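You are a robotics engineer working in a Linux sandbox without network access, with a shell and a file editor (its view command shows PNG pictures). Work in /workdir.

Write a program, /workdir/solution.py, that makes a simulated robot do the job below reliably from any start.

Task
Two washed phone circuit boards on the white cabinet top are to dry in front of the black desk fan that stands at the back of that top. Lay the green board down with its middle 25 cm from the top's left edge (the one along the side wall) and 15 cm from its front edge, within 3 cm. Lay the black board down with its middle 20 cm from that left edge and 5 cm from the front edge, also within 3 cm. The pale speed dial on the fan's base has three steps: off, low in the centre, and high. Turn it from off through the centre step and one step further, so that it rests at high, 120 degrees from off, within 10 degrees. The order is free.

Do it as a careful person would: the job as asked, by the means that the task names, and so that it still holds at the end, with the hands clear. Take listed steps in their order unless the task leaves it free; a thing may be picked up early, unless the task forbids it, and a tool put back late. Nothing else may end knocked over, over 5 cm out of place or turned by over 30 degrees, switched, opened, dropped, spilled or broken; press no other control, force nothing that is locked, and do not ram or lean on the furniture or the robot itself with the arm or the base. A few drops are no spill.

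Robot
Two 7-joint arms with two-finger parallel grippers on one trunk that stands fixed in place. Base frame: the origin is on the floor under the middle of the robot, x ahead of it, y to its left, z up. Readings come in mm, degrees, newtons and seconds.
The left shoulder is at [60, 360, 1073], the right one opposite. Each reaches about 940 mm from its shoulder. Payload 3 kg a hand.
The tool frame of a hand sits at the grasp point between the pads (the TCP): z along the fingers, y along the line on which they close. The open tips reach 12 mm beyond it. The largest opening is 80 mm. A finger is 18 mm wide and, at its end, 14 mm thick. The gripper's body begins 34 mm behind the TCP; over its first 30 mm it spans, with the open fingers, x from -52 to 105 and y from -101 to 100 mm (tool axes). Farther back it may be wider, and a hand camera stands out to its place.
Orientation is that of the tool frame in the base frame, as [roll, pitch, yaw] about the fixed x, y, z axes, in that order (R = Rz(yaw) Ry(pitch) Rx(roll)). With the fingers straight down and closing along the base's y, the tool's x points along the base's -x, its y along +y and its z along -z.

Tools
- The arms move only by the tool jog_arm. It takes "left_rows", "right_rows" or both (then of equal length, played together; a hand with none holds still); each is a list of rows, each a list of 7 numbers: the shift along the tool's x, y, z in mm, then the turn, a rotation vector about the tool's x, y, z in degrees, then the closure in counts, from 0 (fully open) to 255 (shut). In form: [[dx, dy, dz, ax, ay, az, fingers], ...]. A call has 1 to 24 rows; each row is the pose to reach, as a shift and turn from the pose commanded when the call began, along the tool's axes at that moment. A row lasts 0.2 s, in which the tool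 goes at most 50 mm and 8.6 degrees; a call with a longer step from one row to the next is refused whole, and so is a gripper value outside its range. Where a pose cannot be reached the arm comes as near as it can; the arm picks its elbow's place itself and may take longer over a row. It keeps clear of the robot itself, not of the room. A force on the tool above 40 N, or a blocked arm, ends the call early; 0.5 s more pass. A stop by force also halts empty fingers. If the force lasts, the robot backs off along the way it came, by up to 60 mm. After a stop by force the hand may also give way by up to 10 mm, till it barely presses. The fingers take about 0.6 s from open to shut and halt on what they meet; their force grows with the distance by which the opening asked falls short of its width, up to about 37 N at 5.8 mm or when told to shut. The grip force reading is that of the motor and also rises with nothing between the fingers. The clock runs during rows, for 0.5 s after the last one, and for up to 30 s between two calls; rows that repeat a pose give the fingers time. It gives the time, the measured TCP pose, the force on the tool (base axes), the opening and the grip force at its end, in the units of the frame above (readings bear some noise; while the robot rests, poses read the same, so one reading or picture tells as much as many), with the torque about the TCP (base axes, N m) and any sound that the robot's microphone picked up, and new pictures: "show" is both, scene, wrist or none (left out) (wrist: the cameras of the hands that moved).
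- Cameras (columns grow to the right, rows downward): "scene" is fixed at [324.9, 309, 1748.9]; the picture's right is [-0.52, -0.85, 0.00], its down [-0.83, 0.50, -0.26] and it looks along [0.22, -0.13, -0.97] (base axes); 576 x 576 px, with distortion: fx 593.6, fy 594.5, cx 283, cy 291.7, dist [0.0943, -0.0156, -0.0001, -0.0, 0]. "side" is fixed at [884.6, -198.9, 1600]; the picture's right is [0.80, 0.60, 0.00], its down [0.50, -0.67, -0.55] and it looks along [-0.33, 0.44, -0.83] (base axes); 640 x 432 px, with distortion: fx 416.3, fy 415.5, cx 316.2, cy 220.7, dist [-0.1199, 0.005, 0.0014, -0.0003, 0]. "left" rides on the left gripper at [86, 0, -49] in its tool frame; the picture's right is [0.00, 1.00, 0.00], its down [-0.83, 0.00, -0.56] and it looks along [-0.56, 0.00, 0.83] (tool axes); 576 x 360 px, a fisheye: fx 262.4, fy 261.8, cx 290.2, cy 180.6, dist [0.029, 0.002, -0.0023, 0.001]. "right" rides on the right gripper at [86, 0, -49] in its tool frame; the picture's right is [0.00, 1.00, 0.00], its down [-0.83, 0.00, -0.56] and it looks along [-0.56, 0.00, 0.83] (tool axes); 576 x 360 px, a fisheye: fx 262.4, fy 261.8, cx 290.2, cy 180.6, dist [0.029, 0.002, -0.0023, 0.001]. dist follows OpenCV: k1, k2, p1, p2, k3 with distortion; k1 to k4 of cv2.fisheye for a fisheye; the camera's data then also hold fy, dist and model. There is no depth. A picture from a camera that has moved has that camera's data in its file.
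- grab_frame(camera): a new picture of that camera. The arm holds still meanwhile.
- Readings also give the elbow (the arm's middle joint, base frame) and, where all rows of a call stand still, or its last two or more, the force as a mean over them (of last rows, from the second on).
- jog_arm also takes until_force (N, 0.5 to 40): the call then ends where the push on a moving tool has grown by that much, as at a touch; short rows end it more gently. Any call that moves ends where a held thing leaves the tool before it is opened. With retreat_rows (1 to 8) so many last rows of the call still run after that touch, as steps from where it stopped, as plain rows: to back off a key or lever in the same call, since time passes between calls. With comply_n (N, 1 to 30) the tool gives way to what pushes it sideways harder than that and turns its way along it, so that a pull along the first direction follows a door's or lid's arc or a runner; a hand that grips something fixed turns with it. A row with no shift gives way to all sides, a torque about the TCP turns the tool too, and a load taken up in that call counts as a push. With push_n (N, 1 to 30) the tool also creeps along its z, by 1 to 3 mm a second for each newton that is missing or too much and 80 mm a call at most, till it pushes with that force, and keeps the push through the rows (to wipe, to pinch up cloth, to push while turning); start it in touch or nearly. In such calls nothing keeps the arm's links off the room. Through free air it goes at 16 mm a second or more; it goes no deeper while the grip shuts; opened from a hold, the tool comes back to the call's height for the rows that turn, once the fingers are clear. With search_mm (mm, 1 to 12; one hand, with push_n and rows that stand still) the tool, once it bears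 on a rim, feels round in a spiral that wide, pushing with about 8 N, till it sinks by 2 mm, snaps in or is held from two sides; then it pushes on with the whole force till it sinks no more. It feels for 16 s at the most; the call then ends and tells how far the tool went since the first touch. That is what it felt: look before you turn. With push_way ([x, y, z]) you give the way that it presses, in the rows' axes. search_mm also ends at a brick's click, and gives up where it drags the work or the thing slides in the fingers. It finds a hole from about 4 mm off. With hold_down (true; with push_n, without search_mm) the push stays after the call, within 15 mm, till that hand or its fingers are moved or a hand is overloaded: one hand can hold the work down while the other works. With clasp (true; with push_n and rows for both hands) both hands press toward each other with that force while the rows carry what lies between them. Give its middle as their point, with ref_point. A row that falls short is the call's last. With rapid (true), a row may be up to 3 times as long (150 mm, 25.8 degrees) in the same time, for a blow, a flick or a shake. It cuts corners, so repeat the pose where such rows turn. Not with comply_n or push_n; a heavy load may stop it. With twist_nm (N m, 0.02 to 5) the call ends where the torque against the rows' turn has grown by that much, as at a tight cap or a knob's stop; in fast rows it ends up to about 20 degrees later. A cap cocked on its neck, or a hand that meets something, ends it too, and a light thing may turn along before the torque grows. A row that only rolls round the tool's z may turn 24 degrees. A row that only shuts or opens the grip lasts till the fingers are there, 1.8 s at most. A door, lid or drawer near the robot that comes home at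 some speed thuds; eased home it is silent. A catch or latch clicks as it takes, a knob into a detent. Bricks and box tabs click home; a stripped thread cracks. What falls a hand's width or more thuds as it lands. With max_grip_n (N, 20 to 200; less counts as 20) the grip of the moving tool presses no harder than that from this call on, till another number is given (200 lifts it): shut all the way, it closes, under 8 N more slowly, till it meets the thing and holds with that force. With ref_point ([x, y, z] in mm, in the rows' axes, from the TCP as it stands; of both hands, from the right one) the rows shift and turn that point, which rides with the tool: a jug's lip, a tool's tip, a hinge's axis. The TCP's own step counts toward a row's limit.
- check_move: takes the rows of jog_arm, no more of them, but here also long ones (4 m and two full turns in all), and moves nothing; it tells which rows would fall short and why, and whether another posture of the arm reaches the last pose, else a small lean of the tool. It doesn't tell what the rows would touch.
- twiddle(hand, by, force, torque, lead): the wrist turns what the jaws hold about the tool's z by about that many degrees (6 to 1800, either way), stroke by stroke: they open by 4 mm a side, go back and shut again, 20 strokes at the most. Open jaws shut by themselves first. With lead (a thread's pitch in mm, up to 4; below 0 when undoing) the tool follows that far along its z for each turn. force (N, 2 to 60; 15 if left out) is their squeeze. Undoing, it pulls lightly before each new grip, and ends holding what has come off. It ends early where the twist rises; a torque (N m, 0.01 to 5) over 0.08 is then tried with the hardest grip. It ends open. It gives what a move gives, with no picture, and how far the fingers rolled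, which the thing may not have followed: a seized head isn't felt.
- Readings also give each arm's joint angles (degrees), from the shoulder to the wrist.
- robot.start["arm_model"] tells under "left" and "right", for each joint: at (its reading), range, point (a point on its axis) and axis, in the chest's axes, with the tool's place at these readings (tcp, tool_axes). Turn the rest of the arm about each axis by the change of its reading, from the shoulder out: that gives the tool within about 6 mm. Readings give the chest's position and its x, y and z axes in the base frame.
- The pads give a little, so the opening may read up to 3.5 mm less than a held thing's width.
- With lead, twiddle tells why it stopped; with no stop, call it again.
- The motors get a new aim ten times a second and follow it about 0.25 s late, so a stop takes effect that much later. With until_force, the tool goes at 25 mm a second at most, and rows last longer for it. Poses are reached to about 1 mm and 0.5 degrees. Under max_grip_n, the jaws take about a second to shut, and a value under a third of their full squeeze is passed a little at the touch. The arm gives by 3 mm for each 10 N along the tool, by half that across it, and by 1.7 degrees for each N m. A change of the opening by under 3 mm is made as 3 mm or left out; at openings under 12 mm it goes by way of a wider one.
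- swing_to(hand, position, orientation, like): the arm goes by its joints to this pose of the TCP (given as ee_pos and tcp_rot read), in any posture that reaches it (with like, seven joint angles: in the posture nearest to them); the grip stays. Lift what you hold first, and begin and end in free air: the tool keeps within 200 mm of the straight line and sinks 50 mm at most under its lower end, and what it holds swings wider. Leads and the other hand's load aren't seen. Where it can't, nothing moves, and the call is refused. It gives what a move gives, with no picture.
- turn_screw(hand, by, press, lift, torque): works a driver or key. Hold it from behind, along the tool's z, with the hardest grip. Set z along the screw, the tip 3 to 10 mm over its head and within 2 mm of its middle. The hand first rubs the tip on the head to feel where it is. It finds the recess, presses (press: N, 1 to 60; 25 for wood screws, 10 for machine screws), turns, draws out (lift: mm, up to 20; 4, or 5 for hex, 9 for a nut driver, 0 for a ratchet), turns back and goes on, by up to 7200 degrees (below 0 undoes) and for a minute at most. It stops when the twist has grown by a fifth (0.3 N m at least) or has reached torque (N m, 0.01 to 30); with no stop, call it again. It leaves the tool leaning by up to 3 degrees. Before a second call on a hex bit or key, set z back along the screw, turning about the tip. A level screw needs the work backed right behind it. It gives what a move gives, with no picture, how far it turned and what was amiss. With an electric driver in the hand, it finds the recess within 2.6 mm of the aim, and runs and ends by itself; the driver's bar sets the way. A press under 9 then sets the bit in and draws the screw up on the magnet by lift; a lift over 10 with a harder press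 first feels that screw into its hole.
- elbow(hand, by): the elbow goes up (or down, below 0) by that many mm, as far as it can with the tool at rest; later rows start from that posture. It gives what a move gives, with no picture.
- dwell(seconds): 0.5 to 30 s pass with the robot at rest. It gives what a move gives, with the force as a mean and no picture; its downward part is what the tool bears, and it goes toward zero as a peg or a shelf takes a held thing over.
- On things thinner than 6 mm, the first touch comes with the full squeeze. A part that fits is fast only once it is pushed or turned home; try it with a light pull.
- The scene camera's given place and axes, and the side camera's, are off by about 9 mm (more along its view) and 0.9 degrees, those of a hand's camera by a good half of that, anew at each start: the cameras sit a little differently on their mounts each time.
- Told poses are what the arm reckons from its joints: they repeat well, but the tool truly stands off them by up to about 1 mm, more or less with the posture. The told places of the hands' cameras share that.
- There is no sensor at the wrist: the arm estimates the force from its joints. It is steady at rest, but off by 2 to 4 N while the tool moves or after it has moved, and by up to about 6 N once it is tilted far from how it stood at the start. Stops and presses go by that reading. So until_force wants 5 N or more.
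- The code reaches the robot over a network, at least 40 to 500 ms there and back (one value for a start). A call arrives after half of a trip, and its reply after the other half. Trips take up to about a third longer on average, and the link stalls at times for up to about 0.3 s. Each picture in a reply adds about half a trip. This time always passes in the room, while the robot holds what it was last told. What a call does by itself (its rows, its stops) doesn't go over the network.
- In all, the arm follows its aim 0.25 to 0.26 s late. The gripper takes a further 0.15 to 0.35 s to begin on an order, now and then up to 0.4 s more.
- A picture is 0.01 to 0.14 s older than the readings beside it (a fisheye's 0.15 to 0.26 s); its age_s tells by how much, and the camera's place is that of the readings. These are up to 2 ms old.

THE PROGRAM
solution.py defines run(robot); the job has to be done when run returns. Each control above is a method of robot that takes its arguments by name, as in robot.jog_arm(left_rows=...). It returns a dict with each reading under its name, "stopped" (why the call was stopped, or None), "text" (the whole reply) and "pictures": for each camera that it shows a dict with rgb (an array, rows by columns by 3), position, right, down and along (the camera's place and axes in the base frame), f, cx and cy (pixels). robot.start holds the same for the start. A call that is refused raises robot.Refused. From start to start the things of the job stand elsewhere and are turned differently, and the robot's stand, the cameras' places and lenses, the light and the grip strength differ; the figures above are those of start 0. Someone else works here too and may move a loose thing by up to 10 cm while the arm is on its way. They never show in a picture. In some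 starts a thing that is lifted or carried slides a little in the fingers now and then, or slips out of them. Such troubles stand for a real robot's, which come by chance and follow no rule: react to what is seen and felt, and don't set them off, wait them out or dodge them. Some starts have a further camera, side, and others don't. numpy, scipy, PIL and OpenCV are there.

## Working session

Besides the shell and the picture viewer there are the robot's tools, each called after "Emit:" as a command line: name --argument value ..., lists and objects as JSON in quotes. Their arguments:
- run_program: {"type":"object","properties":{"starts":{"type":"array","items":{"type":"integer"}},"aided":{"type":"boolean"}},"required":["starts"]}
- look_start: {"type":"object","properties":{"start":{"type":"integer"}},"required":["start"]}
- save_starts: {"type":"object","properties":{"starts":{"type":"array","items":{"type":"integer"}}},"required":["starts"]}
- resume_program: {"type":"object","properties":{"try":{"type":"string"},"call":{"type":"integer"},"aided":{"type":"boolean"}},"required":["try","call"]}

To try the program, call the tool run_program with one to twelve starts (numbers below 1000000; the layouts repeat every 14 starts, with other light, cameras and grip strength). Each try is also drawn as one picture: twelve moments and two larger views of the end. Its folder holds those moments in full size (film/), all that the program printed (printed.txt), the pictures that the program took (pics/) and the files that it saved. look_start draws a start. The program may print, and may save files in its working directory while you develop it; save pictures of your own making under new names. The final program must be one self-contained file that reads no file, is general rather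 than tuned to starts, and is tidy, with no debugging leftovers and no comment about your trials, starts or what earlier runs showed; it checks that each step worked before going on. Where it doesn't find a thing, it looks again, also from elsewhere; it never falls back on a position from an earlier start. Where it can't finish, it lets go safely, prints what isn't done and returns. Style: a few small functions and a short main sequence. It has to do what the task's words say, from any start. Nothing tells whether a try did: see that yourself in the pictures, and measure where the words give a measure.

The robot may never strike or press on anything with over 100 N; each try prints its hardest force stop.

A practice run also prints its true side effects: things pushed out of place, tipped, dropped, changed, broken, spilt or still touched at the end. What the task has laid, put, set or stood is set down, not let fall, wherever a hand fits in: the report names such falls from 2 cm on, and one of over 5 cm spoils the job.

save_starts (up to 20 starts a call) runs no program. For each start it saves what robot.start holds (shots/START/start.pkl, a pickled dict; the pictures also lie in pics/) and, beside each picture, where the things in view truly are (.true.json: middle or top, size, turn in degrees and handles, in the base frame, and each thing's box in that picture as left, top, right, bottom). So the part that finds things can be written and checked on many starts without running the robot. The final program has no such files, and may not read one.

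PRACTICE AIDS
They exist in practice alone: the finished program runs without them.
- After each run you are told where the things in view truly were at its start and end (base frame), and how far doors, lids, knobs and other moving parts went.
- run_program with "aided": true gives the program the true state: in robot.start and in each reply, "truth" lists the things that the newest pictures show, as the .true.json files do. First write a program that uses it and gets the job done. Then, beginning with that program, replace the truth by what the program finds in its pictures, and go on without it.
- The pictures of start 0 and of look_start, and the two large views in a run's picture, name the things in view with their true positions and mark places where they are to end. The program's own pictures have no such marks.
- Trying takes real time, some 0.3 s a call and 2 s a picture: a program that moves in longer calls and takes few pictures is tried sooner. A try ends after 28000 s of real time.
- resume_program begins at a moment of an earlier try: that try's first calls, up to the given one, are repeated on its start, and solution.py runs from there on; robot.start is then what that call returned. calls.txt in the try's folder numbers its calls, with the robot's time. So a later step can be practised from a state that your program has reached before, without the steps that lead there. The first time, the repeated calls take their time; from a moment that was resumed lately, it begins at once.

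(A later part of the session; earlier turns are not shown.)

View /workdir/pics/m_scene0.png

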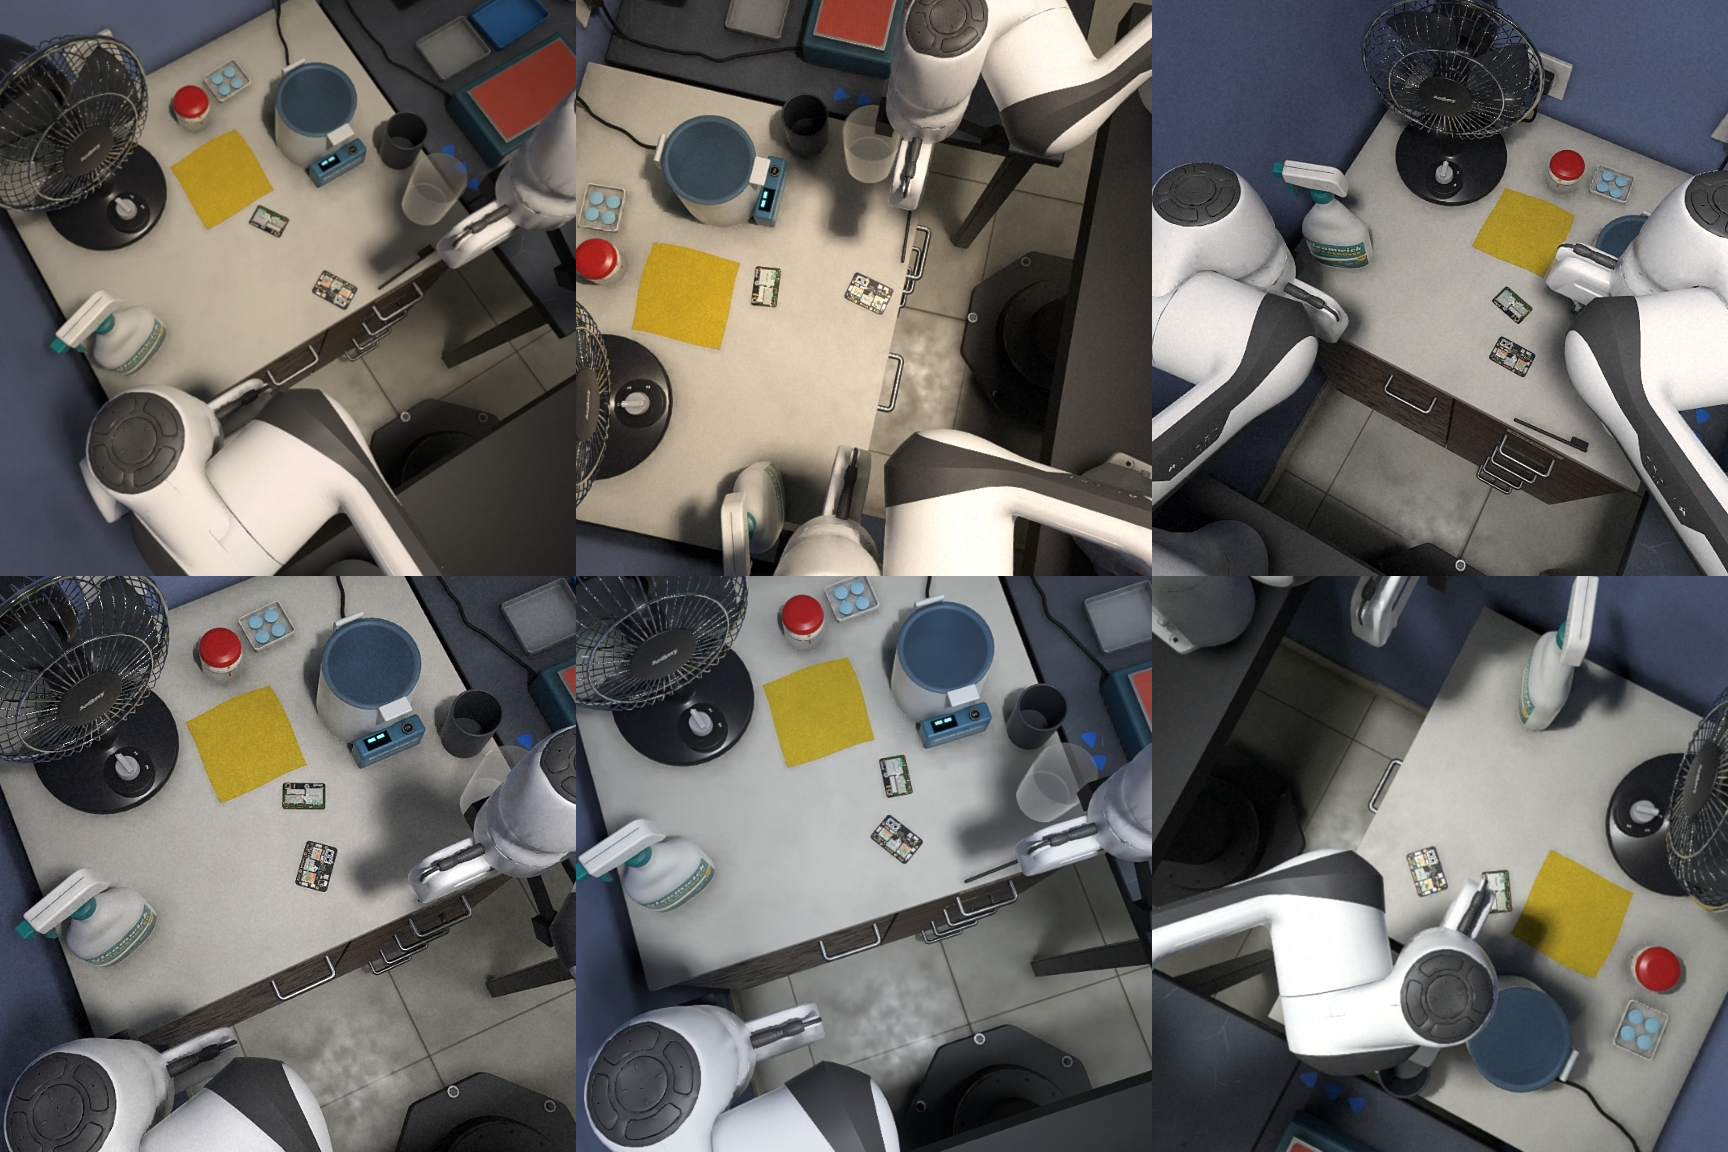

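View /workdir/pics/m_scene1.png

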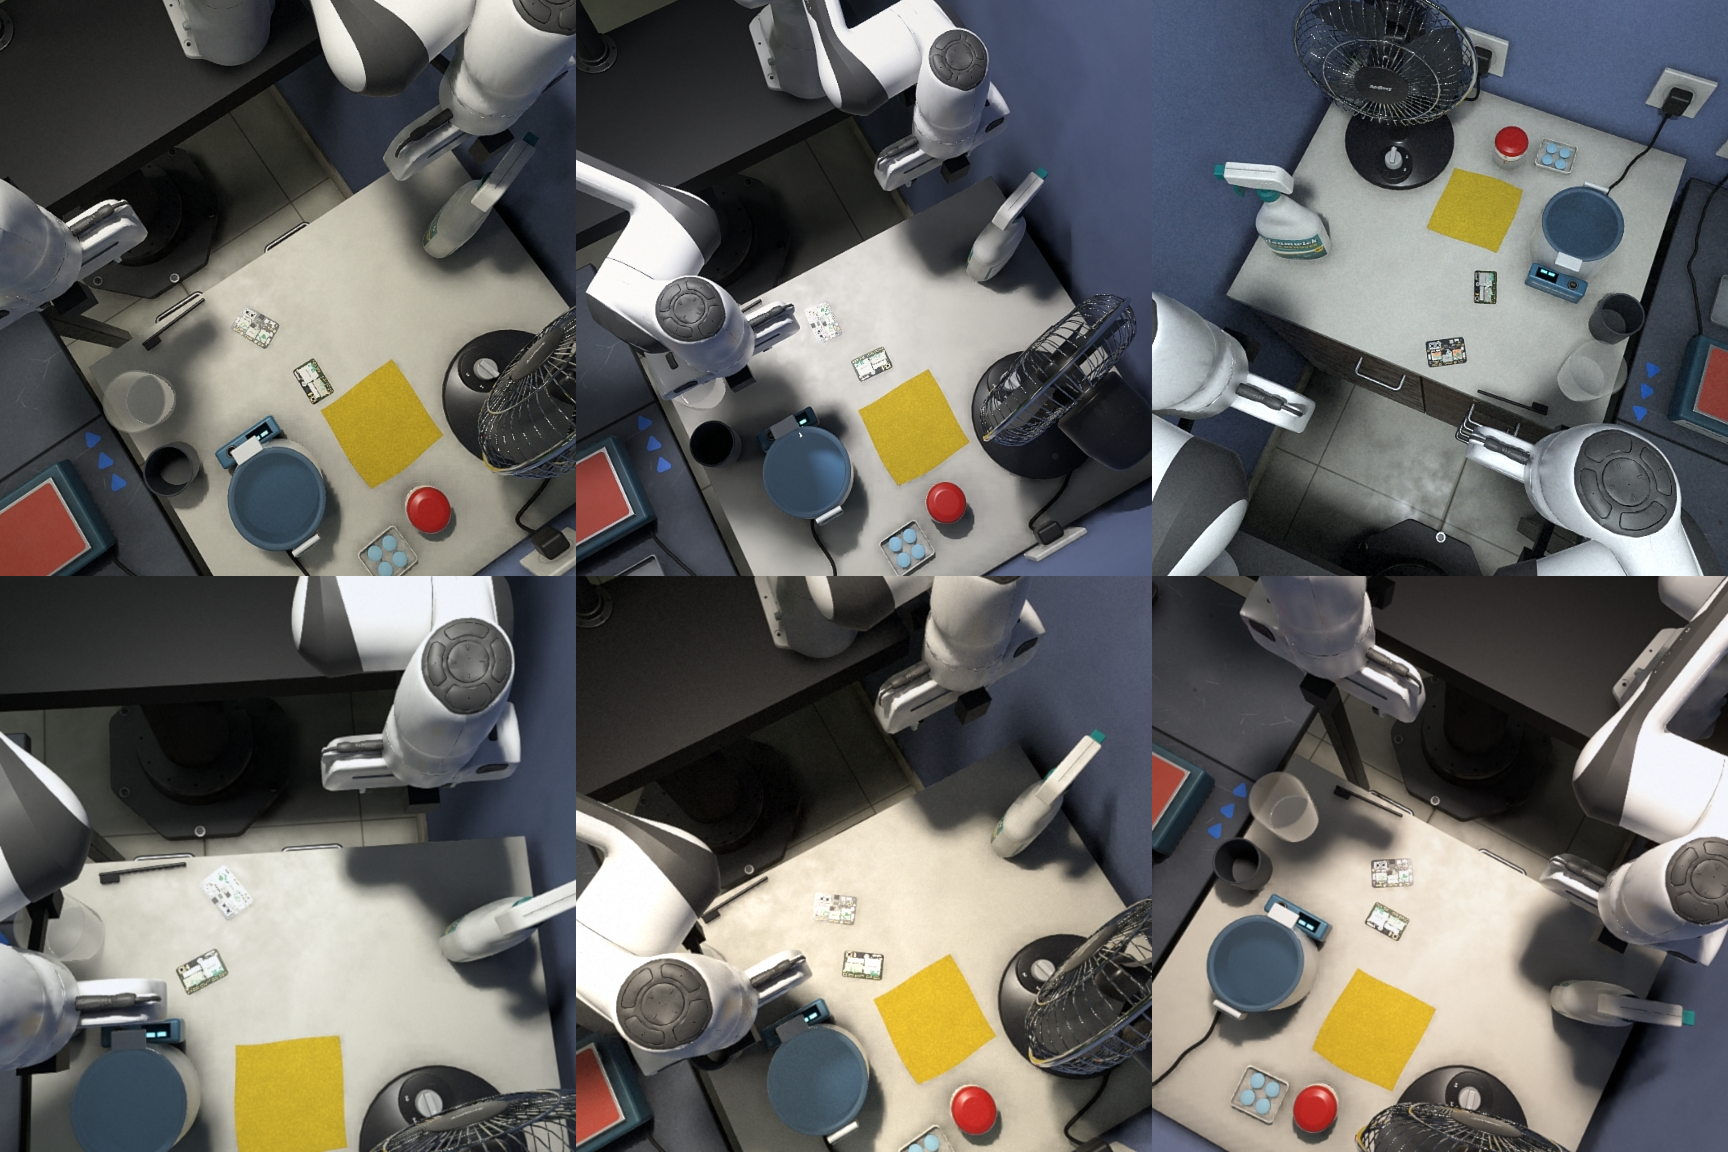

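```bash
cd /workdir; python3 -c "
from PIL import Image
import numpy as np, json
ims=[np.array(Image.open(f'shots/{s}/pics/000_{c}.png').convert('RGB')) for s in (1,3,9) for c in ('left','right')]
Image.fromarray(np.vstack([np.hstack(ims[i:i+2]) for i in (0,2,4)])).save('pics/m_w.png')
ims=[np.array(Image.open(f'shots/{s}/pics/000_side.png').convert('RGB')) for s in range(1,7)]
print([i.shape for i in ims])
Image.fromarray(np.vstack([np.hstack(ims[i:i+2]) for i in (0,2,4)])).save('pics/m_side.png')
rows=[]
for name in ['desk fan speed dial','water-damaged green board','water-damaged black board']:
    r=[]
    for s in (1,2,3,4,8,9):
        T={t['name']:t for t in json.load(open(f'shots/{s}/pics/000_scene.true.json'))['things']}
        b=T[name]['box'];cx=(b[0]+b[2])//2;cy=(b[1]+b[3])//2
        r.append(np.array(Image.open(f'shots/{s}/pics/000_scene.png').convert('RGB').crop((cx-35,cy-35,cx+35,cy+35)).resize((280,280),Image.BICUBIC)))
    rows.append(np.hstack(r))
Image.fromarray(np.vstack(rows)).save('pics/m_zoom.png')
"
```

```text
[(432, 640, 3), (432, 640, 3), (432, 640, 3), (432, 640, 3), (432, 640, 3), (432, 640, 3)]
```

View /workdir/pics/m_w.png

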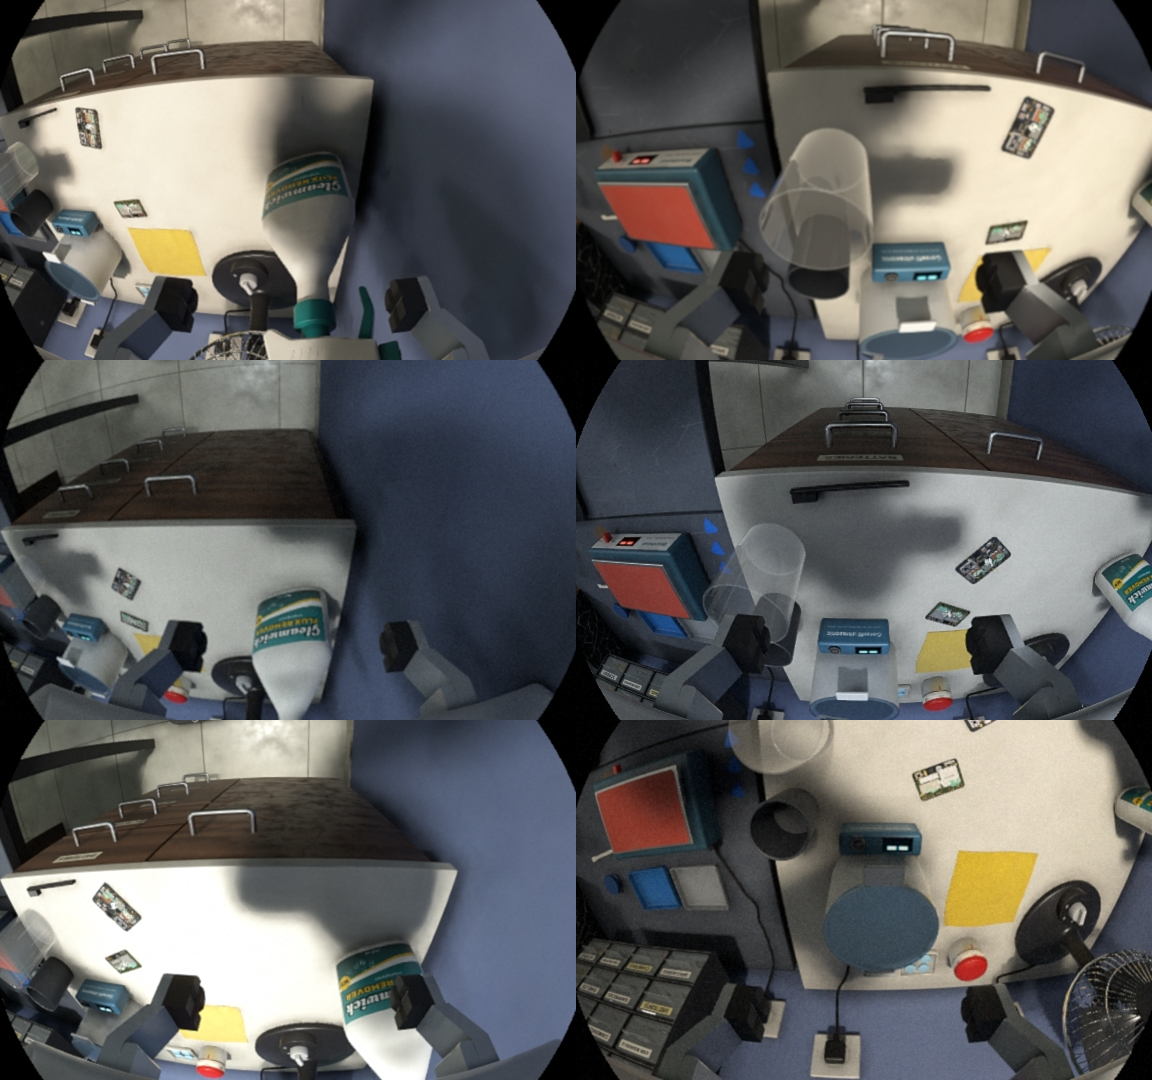

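View /workdir/pics/m_side.png

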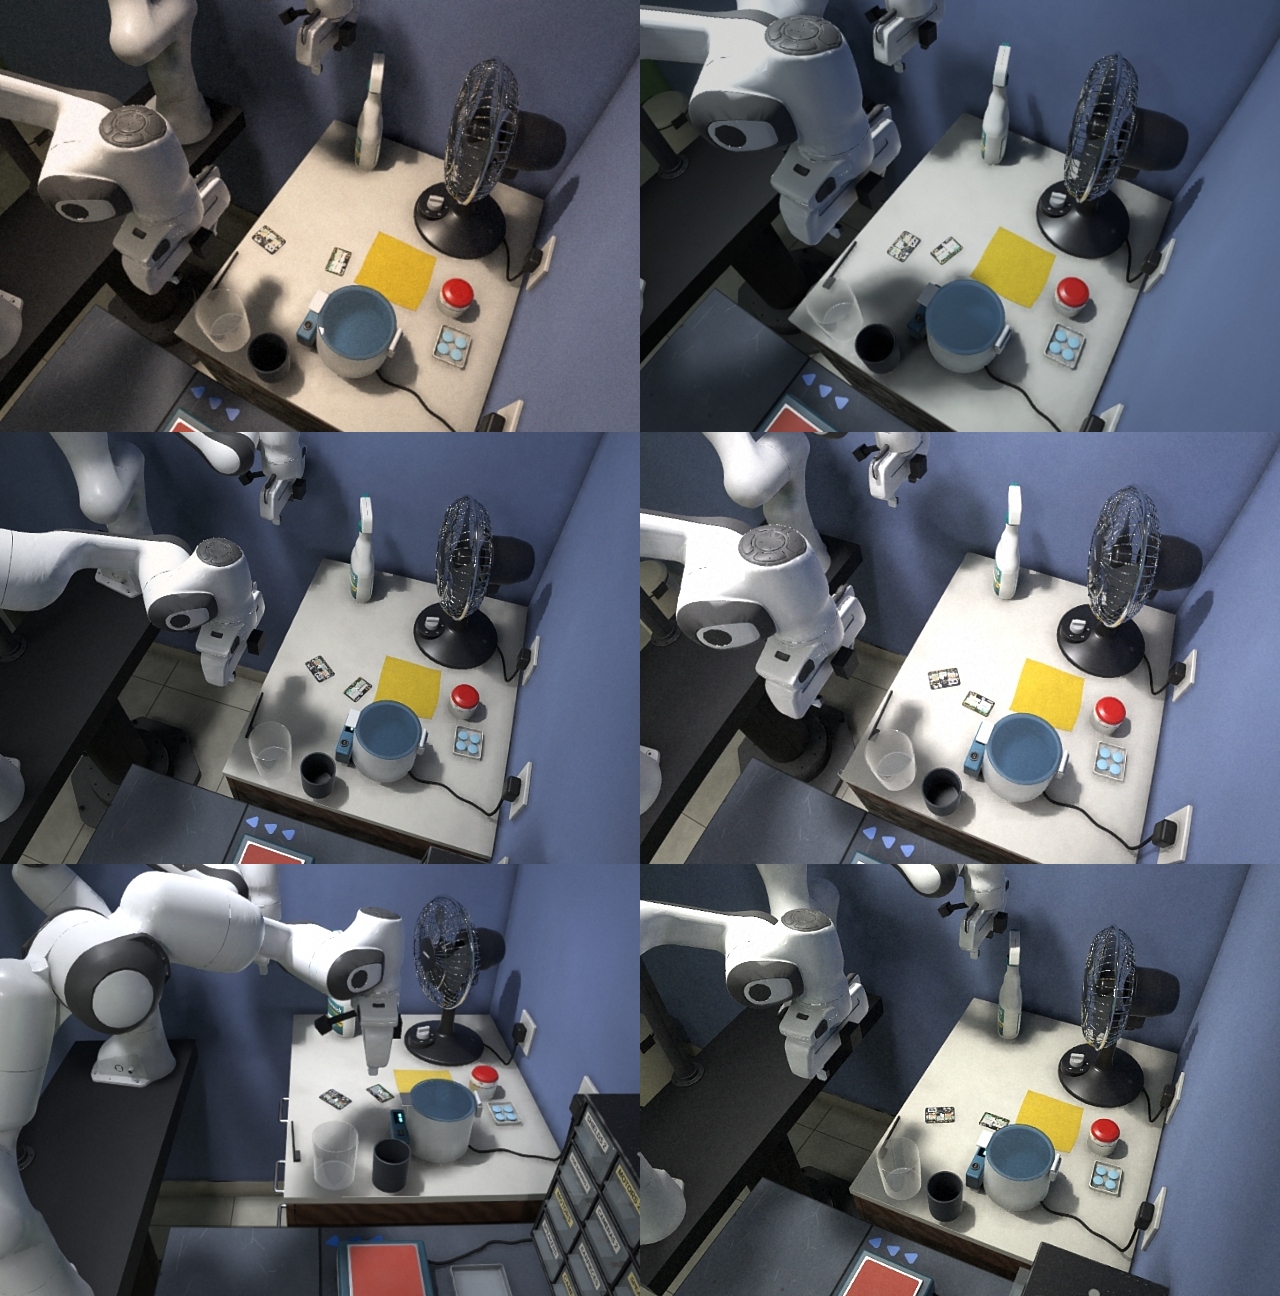

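View /workdir/pics/m_zoom.png

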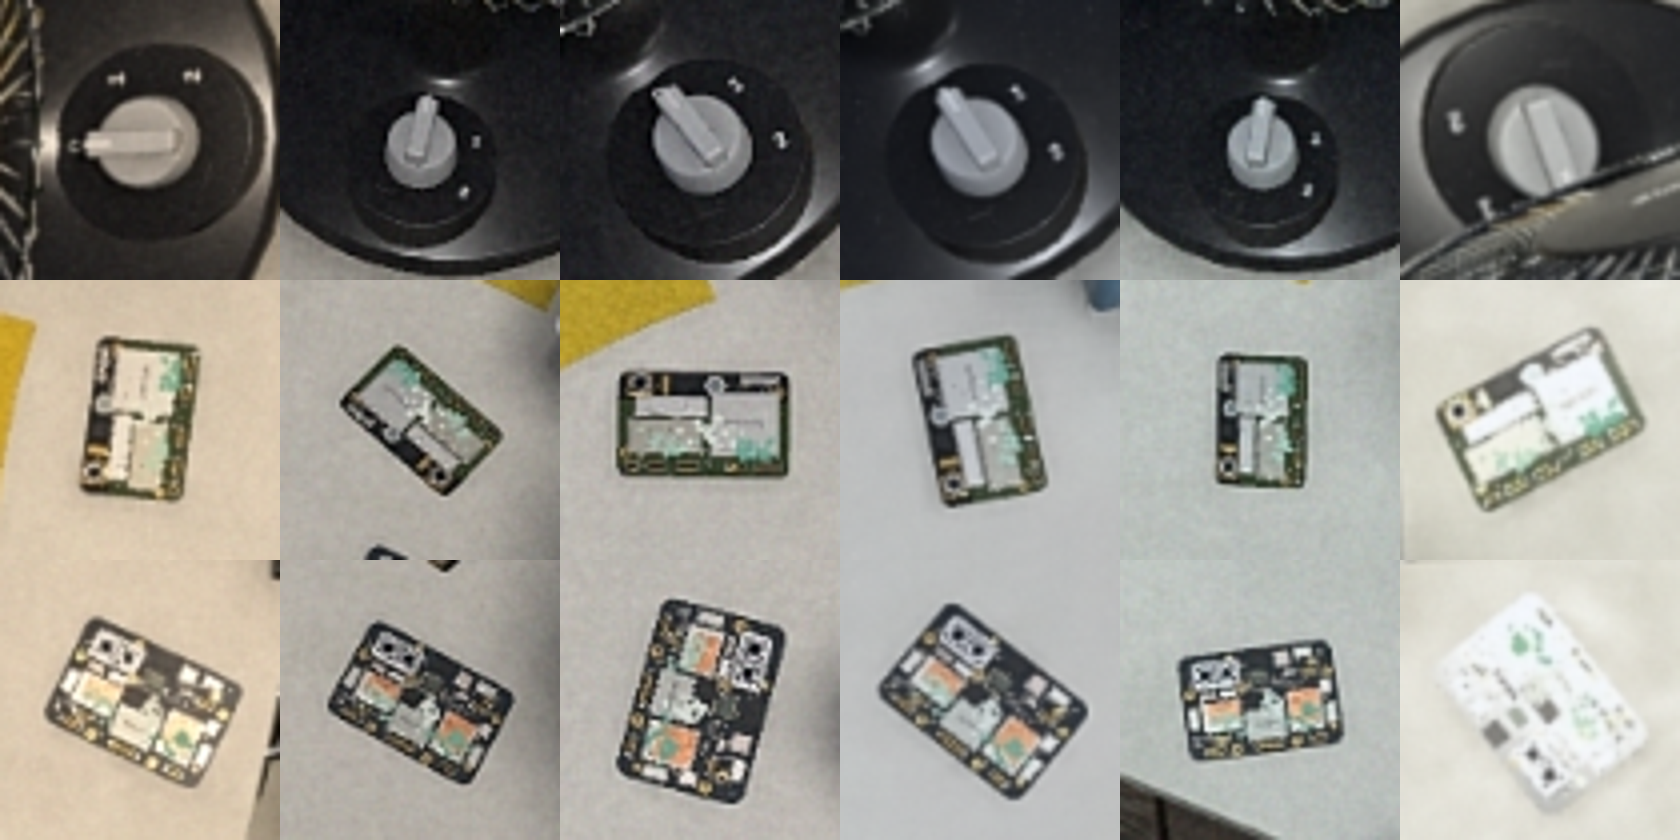

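```bash
mkdir -p /workdir/dev; cd /workdir; cat > dev/lib.py <<'E'
import numpy as np, cv2
from scipy.spatial.transform import Rotation as Rot

def project(cam, P):
    P=np.asarray(P,float)
    q=(P-np.asarray(cam['position']))@np.array([cam['right'],cam['down'],cam['along']]).T
    k=cam['dist']
    if cam['model']=='fisheye':
        r=np.hypot(q[...,0],q[...,1])+1e-9; t=np.arctan2(r,q[...,2])
        s=t*(1+k[0]*t**2+k[1]*t**4+k[2]*t**6+k[3]*t**8)/r
        x,y=q[...,0]*s,q[...,1]*s
    else:
        a,b=q[...,0]/q[...,2],q[...,1]/q[...,2]; r2=a*a+b*b
        s=1+k[0]*r2+k[1]*r2**2+k[4]*r2**3
        x=a*s+2*k[2]*a*b+k[3]*(r2+2*a*a); y=b*s+k[2]*(r2+2*b*b)+2*k[3]*a*b
    return np.stack([cam['f']*x+cam['cx'],cam['fy']*y+cam['cy']],-1)

def rays(cam,px):
    px=np.asarray(px,float).reshape(-1,1,2)
    K=np.array([[cam['f'],0,cam['cx']],[0,cam['fy'],cam['cy']],[0,0,1]])
    if cam['model']=='fisheye': n=cv2.fisheye.undistortPoints(px,K,np.array(cam['dist'],float))
    else: n=cv2.undistortPoints(px,K,np.array(cam['dist'],float))
    n=n.reshape(-1,2); d=np.c_[n,np.ones(len(n))]@np.array([cam['right'],cam['down'],cam['along']])
    return d/np.linalg.norm(d,axis=1,keepdims=True)

def load(path):
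    import json
    from PIL import Image
    c=json.load(open(path+'.json')); c['rgb']=np.array(Image.open(path+'.png').convert('RGB'))
    for k in ('position','right','down','along','dist'): c[k]=np.array(c[k],float)
    return c

def hand_rot(az,tilt=0):
    """fingers lean toward azimuth az by tilt; camera on the near/low side"""
    return (Rot.from_euler('z',az,degrees=True)*Rot.from_euler('y',180-tilt,degrees=True))

class Arm:
    def __init__(s,robot,hand):
        s.robot=robot;s.hand=hand;s.r=robot.start;s.grip=0
    @property
    def pos(s): return np.array(s.r[s.hand+'_ee_pos'],float)
    @property
    def rot(s): return Rot.from_euler('xyz',s.r[s.hand+'_tcp_rot'],degrees=True)
    def jog(s,rows,**k):
        s.r=s.robot.jog_arm(**{s.hand+'_rows':[[float(v) for v in r] for r in rows]},**k)
        if s.r['stopped']: print('STOP',s.r['stopped'])
        return s.r
    def move(s,p=None,R=None,grip=None,step=35,turn=7,**k):
        p=s.pos if p is None else np.array(p,float); R=s.rot if R is None else R
        if grip is not None: s.grip=grip
        while True:
            d=s.rot.inv().apply(p-s.pos); w=(s.rot.inv()*R).as_rotvec(degrees=True)
            n=max(1,int(np.ceil(max(np.linalg.norm(d)/step,np.linalg.norm(w)/turn))))
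            rows=[[*(d*i/n),*(w*i/n),s.grip] for i in range(1,min(n,24)+1)]
            s.jog(rows,**(k if n<=24 else {a:b for a,b in k.items() if a!='show'}))
            if n<=24 or s.r['stopped']: return s.r
    def say(s,tag=''):
        h=s.hand;r=s.r
        print(tag,'t',r['time'],'pos',r[h+'_ee_pos'],'rot',r[h+'_tcp_rot'],'F',r[h+'_contact_force'],'T',r[h+'_torque'],'op',r[h+'_opening'],'gf',r[h+'_grip_force'],'q',r[h+'_joint angles'],'el',r[h+'_elbow'])
E
cat > dev/e1.py <<'E'
def run(robot):
    T={t['name']:t for t in robot.start['truth']} if isinstance(robot.start['truth'],list) else robot.start['truth']
    print(type(robot.start['truth']), list(T))
    L=Arm(robot,'left');R=Arm(robot,'right')
    R.move([380,-100,1130]); R.move([330,-330,1130]); R.say('R')
    L.move([370,350,1120]); L.move([480,200,1100],show='both'); L.say('survey')
    print(L.r['text'])
    r=robot.grab_frame(camera='left'); print(r.keys())
    L.move([560,200,1050],show='wrist'); L.say()
    L.move([560,200,900],show='wrist'); L.say()
    L.move(grip=255); L.move(show='wrist'); L.say()
    L.move(grip=0); 
    L.move([640,250,930],hand_rot(30,20),show='both'); L.say(); robot.grab_frame(camera='side')
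    L.move([690,290,890],hand_rot(35,35),show='both'); L.say(); robot.grab_frame(camera='side')
    L.move([700,220,950],hand_rot(60,35),show='both'); L.say(); robot.grab_frame(camera='side')
    L.move([600,200,1000],hand_rot(0,0),show='both'); L.say()
E
cat dev/lib.py dev/e1.py > solution.py
python3 - <<'E'
import sys; sys.path.insert(0,'dev')
from lib import *
print(hand_rot(0,0).as_matrix().round(2)); print(hand_rot(0,35).as_matrix().round(2))
from PIL import Image
c=load('shots/5/pics/000_side'); print({k:v for k,v in c.items() if k!='rgb'})
im=Image.fromarray(c['rgb']).crop((290,20,530,230)).resize((1200,1050),Image.BICUBIC); im.save('pics/t.png')
E
```

```text
[[-1.  0.  0.]
 [ 0.  1.  0.]
 [-0.  0. -1.]]
[[-0.82  0.    0.57]
 [ 0.    1.    0.  ]
 [-0.57  0.   -0.82]]
{'position': array([ 506.4, -821. , 1573. ]), 'right': array([ 1.    , -0.0067,  0.    ]), 'down': array([-0.004 , -0.6013, -0.799 ]), 'along': array([ 0.0053,  0.799 , -0.6014]), 'f': 537.8, 'cx': 316.2, 'cy': 220.7, 'fy': 536.7, 'dist': array([-0.1199,  0.005 ,  0.0014, -0.0003,  0.    ]), 'model': 'radial', 'age_s': 0.09}
```

View /workdir/pics/t.png

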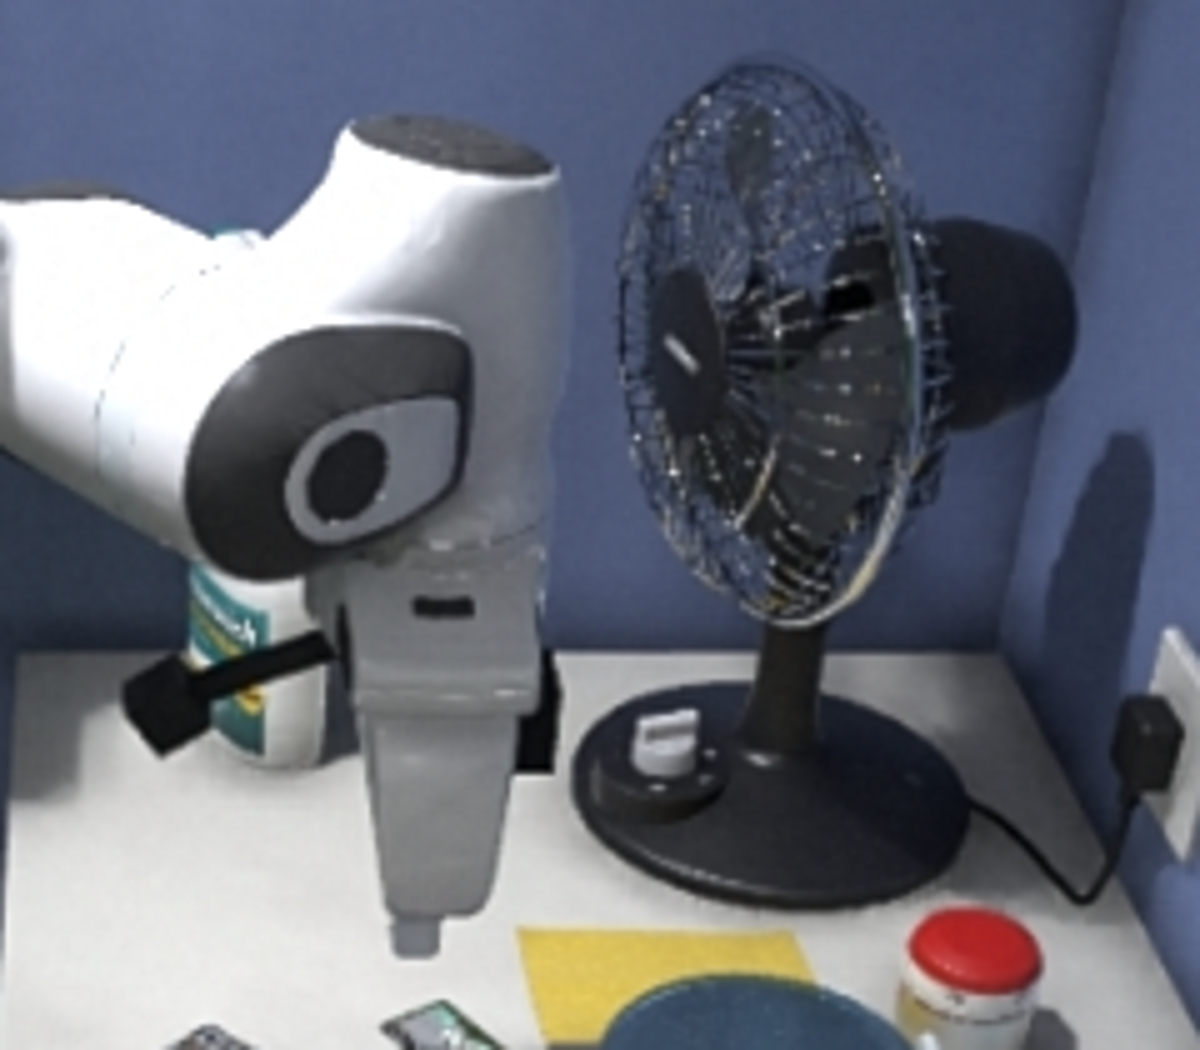

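Emit:
run_program --starts '[5]' --aided true

```text
start 5: the program ran to its end; ended at 24 s after 17 calls; force stops 0; side effects: none; picture: runs/002_start5/film.png
truly, at the start (base frame, mm): water-damaged green board middle [660.0, 161.0, 802.0], turned 123.0 degrees; spares cabinet top top [600.0, 190.0, 800.0], turned -90.0 degrees; water-damaged black board middle [555.0, 139.0, 802.0], turned -45.0 degrees; desk fan speed dial middle [787.0, 353.0, 847.0], turned to 0.0 degrees (shut 0.0, open 120.0); bath lid middle [758.0, 0.0, 915.0], turned to -0.0 degrees (shut 0.0, open 105.0); bath start key middle [679.0, -26.0, 850.0], slid to -0.0 (shut 0.0, open 2.0); spray bottle trigger middle [568.0, 484.0, 1025.0], turned to -0.0 degrees (shut 0.0, open 20.0); ultrasonic bath middle [752.0, 0.0, 855.0], turned -90.0 degrees; clear beaker middle [545.0, -95.0, 853.0], turned -90.0 degrees; grey tool pot middle [650.0, -110.0, 840.0], turned -90.0 degrees; flux remover spray middle [580.0, 450.0, 935.0], turned -70.0 degrees; antistatic brush middle [468.0, -1.0, 804.0], turned -86.0 degrees; yellow microfibre cloth middle [774.0, 182.0, 801.0], its own corners [[701.0, 252.0, 804.0], [705.0, 115.0, 801.0], [842.0, 114.0, 804.0], [839.0, 252.0, 801.0]], 100% lying open; batteries drawer middle [614.0, 8.0, 677.0], slid to 0.0 (shut 0.0, open 340.0); dial middle [900.0, 165.0, 848.0], turned to 0.0 degrees (shut 0.0, open 355.0); bath cleaning tablet middle [917.0, 67.0, 807.0], turned -90.0 degrees
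truly, at the end (base frame, mm): water-damaged green board middle [660.0, 161.0, 802.0], turned 123.0 degrees; spares cabinet top top [600.0, 190.0, 800.0], turned -90.0 degrees; water-damaged black board middle [555.0, 139.0, 802.0], turned -45.0 degrees; desk fan speed dial middle [787.0, 353.0, 847.0], turned to 0.0 degrees (shut 0.0, open 120.0); yellow microfibre cloth middle [774.0, 182.0, 801.0], its own corners [[701.0, 252.0, 804.0], [705.0, 115.0, 801.0], [842.0, 114.0, 804.0], [839.0, 252.0, 801.0]], 100% lying open; bath lid middle [758.0, 0.0, 915.0], turned to -0.0 degrees (shut 0.0, open 105.0); flux remover spray middle [580.0, 450.0, 935.0], turned -70.0 degrees; desk fan vanes middle [815.0, 360.0, 1065.0], turned to 0.0 degrees (shut 0.0, open 180.0); bath start key middle [679.0, -26.0, 850.0], slid to -0.0 (shut 0.0, open 2.0); ultrasonic bath middle [752.0, 0.0, 855.0], turned -90.0 degrees; desk fan middle [855.0, 371.0, 999.0], turned -75.0 degrees; antistatic brush middle [468.0, -1.0, 804.0], turned -86.0 degrees; clear beaker middle [545.0, -95.0, 853.0], turned -90.0 degrees; dial middle [900.0, 165.0, 848.0], turned to 0.0 degrees (shut 0.0, open 355.0); kitchen timer middle [900.0, 165.0, 817.0], turned -90.0 degrees; grey tool pot middle [650.0, -110.0, 840.0], turned -90.0 degrees
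truly, parts that move: desk fan speed dial turns from 0 (shut) to 120 (open) degrees: 0 at the start, 0 to 0 on the way, 0 at the end; bath lid turns from 0 (shut) to 105 (open) degrees: -0 at the start, -0 to -0 on the way, -0 at the end; bath start key slides from 0 (shut) to 2 (open) mm: -0 at the start, -0 to -0 on the way, -0 at the end; spray bottle trigger turns from 0 (shut) to 20 (open) degrees: -0 at the start, -0 to -0 on the way, -0 at the end; batteries drawer slides from 0 (shut) to 340 (open) mm: 0 at the start, 0 to 0 on the way, 0 at the end; dial turns from 0 (shut) to 355 (open) degrees: 0 at the start, 0 to 0 on the way, 0 at the end; desk fan vanes turns from 0 (shut) to 180 (open) degrees: 0 at the start, 0 to 0 on the way, 0 at the end; warmer switch slides from 0 (shut) to 16 (open) mm: -0 at the start, -0 to -0 on the way, -0 at the end
30.5] rot [179.8, -0.1, 180.0] F [1.1, 2.9, 0.6] T [-0.29, -0.04, 0.05] op 80.2 gf 0.1 q [22.5, -55.6, -12.2, 154.3, -9.9, 80.9, 17.1] el [-132.2, -459.0, 1317.9]
survey t 7.8 pos [480.3, 199.8, 1100.3] rot [179.9, -0.1, 180.0] F [-1.2, 2.6, -0.5] T [0.0, -0.08, -0.08] op 80.2 gf 0.1 q [-4.0, -19.7, 22.8, 133.5, 8.3, 65.0, 14.1] el [26.9, 326.0, 1395.9]
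time: 7.8
left_ee_pos: [480.3, 199.8, 1100.3]
left_tcp_rot: [179.9, -0.1, 180.0]
left_contact_force: [-1.2, 2.6, -0.5]
left_torque: [0.0, -0.08, -0.08]
left_opening: 80.2
left_grip_force: 0.1
left_joint angles: [-4.0, -19.7, 22.8, 133.5, 8.3, 65.0, 14.1]
left_elbow: [26.9, 326.0, 1395.9]
right_ee_pos: [330.3, -330.2, 1130.7]
right_tcp_rot: [-180.0, 0.0, 180.0]
right_contact_force: [0.5, 1.3, 0.2]
right_torque: [-0.11, -0.03, -0.02]
right_opening: 80.2
right_grip_force: 0.1
right_joint angles: [22.5, -55.6, -12.1, 154.2, -10.1, 81.0, 17.2]
right_elbow: [-131.9, -457.9, 1317.9]
left joints allow a turn about the tool's z of: [230.0, -140.0]
chest position: [-0.1, 0.2, 1073.0]
chest axes: [[1.0, -0.0001, 0.0002], [0.0001, 1.0, -0.0001], [-0.0002, 0.0001, 1.0]]
dict_keys(['stopped', 'text', 'taken', 'truth', 'pictures'])
 t 9.4 pos [560.0, 199.8, 1050.6] rot [180.0, -0.1, 180.0] F [-2.1, 1.1, -0.9] T [0.13, -0.23, -0.12] op 80.2 gf 0.0 q [-6.3, -2.7, 23.8, 124.6, 1.4, 57.9, 16.7] el [124.1, 334.0, 1392.1]
 t 11.2 pos [560.3, 199.7, 899.0] rot [180.0, 0.0, 180.0] F [0.5, 0.9, 1.1] T [0.15, 0.01, 0.14] op 80.2 gf 0.0 q [-4.5, 12.4, 21.9, 132.1, -7.6, 36.6, 23.1] el [204.0, 340.0, 1365.0]
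 t 13.6 pos [560.4, 199.8, 899.0] rot [-179.9, 0.0, 180.0] F [0.7, 1.1, 0.9] T [0.1, 0.02, 0.17] op 0.0 gf 29.8 q [-4.5, 12.3, 21.9, 132.2, -7.6, 36.6, 23.1] el [204.0, 340.0, 1365.0]
 t 16.9 pos [640.6, 250.7, 930.3] rot [-180.0, 19.9, -150.1] F [-1.0, -1.0, -1.4] T [0.37, -0.04, -0.07] op 79.4 gf 0.1 q [4.2, 13.8, 7.3, 127.2, -32.9, 27.6, 68.7] el [214.2, 338.1, 1360.0]
 t 18.7 pos [689.7, 289.6, 890.0] rot [179.8, 35.2, -144.9] F [-1.4, -0.9, -1.1] T [0.2, -0.4, -0.03] op 79.4 gf 0.0 q [11.6, 23.9, -5.0, 119.4, -66.6, 23.1, 102.3] el [261.0, 325.9, 1329.1]
 t 20.6 pos [700.0, 220.9, 950.9] rot [-179.9, 34.7, -120.0] F [-0.4, 0.5, -0.6] T [0.24, -0.1, -0.22] op 79.4 gf 0.0 q [18.7, 24.5, 0.4, 106.4, -45.6, 51.7, 109.0] el [254.9, 293.0, 1326.2]
 t 23.7 pos [599.2, 198.7, 999.8] rot [-179.9, 0.2, -180.0] F [-0.2, 0.9, -1.6] T [0.05, 0.13, -0.1] op 79.4 gf 0.2 q [1.0, 7.2, 15.9, 120.9, -2.4, 52.0, 18.3] el [178.0, 335.0, 1377.0]
```

```bash
cd /workdir; ls runs/002_start5 runs/002_start5/pics | grep -v json; cat runs/002_start5/calls.txt | cut -c1-120; head -c 600 runs/002_start5/printed.txt
cat > dev/mont.py <<'E'
import sys
from PIL import Image
out,cols,scale=sys.argv[1],int(sys.argv[2]),float(sys.argv[3])
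ims=[Image.open(f).convert('RGB') for f in sys.argv[4:]]
ims=[i.resize((int(i.width*scale),int(i.height*scale)),Image.BICUBIC) for i in ims]
w=max(i.width for i in ims);h=max(i.height for i in ims)
M=Image.new('RGB',(w*cols,h*((len(ims)+cols-1)//cols)))
for k,i in enumerate(ims): M.paste(i,(k%cols*w,k//cols*h))
M.save(out)
E
python3 dev/mont.py pics/t.png 3 1 runs/002_start5/pics/*left.png
```

```text
runs/002_start5:
calls.txt
film
film.png
pics
printed.txt
solution.py

runs/002_start5/pics:
000_left.png
000_right.png
000_scene.png
000_side.png
005_left.png
005_scene.png
006_left.png
007_left.png
008_left.png
010_left.png
013_left.png
013_scene.png
014_side.png
015_left.png
015_scene.png
016_side.png
017_left.png
017_scene.png
018_side.png
019_left.png
019_scene.png
1 2.4 s jog_arm
2 4.5 s jog_arm
3 5.9 s jog_arm
4 7.8 s jog_arm
5 8.1 s grab_frame
6 9.4 s jog_arm
7 11.2 s jog_arm
8 12.7 s jog_arm
9 13.6 s jog_arm
10 15.1 s jog_arm
11 16.9 s jog_arm
12 17.2 s grab_frame
13 18.7 s jog_arm
14 19.1 s grab_frame
15 20.6 s jog_arm
16 20.9 s grab_frame
17 23.7 s jog_arm
<class 'list'> ['water-damaged green board', 'spares cabinet top', 'water-damaged black board', 'desk fan speed dial', 'bath lid', 'bath start key', 'spray bottle trigger', 'ultrasonic bath', 'clear beaker', 'grey tool pot', 'flux remover spray', 'antistatic brush', 'yellow microfibre cloth', 'batteries drawer', 'dial', 'bath cleaning tablet']
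R t 4.5 pos [330.6, -329.8, 1130.5] rot [179.8, -0.1, 180.0] F [1.1, 2.9, 0.6] T [-0.29, -0.04, 0.05] op 80.2 gf 0.1 q [22.5, -55.6, -12.2, 154.3, -9.9, 80.9, 17.1] el [-132.2, -459.0, 1317.9]
survey t 7.8 pos [480.3, 199.8, 1100.3] rot [179.9, -0.1, 180
```

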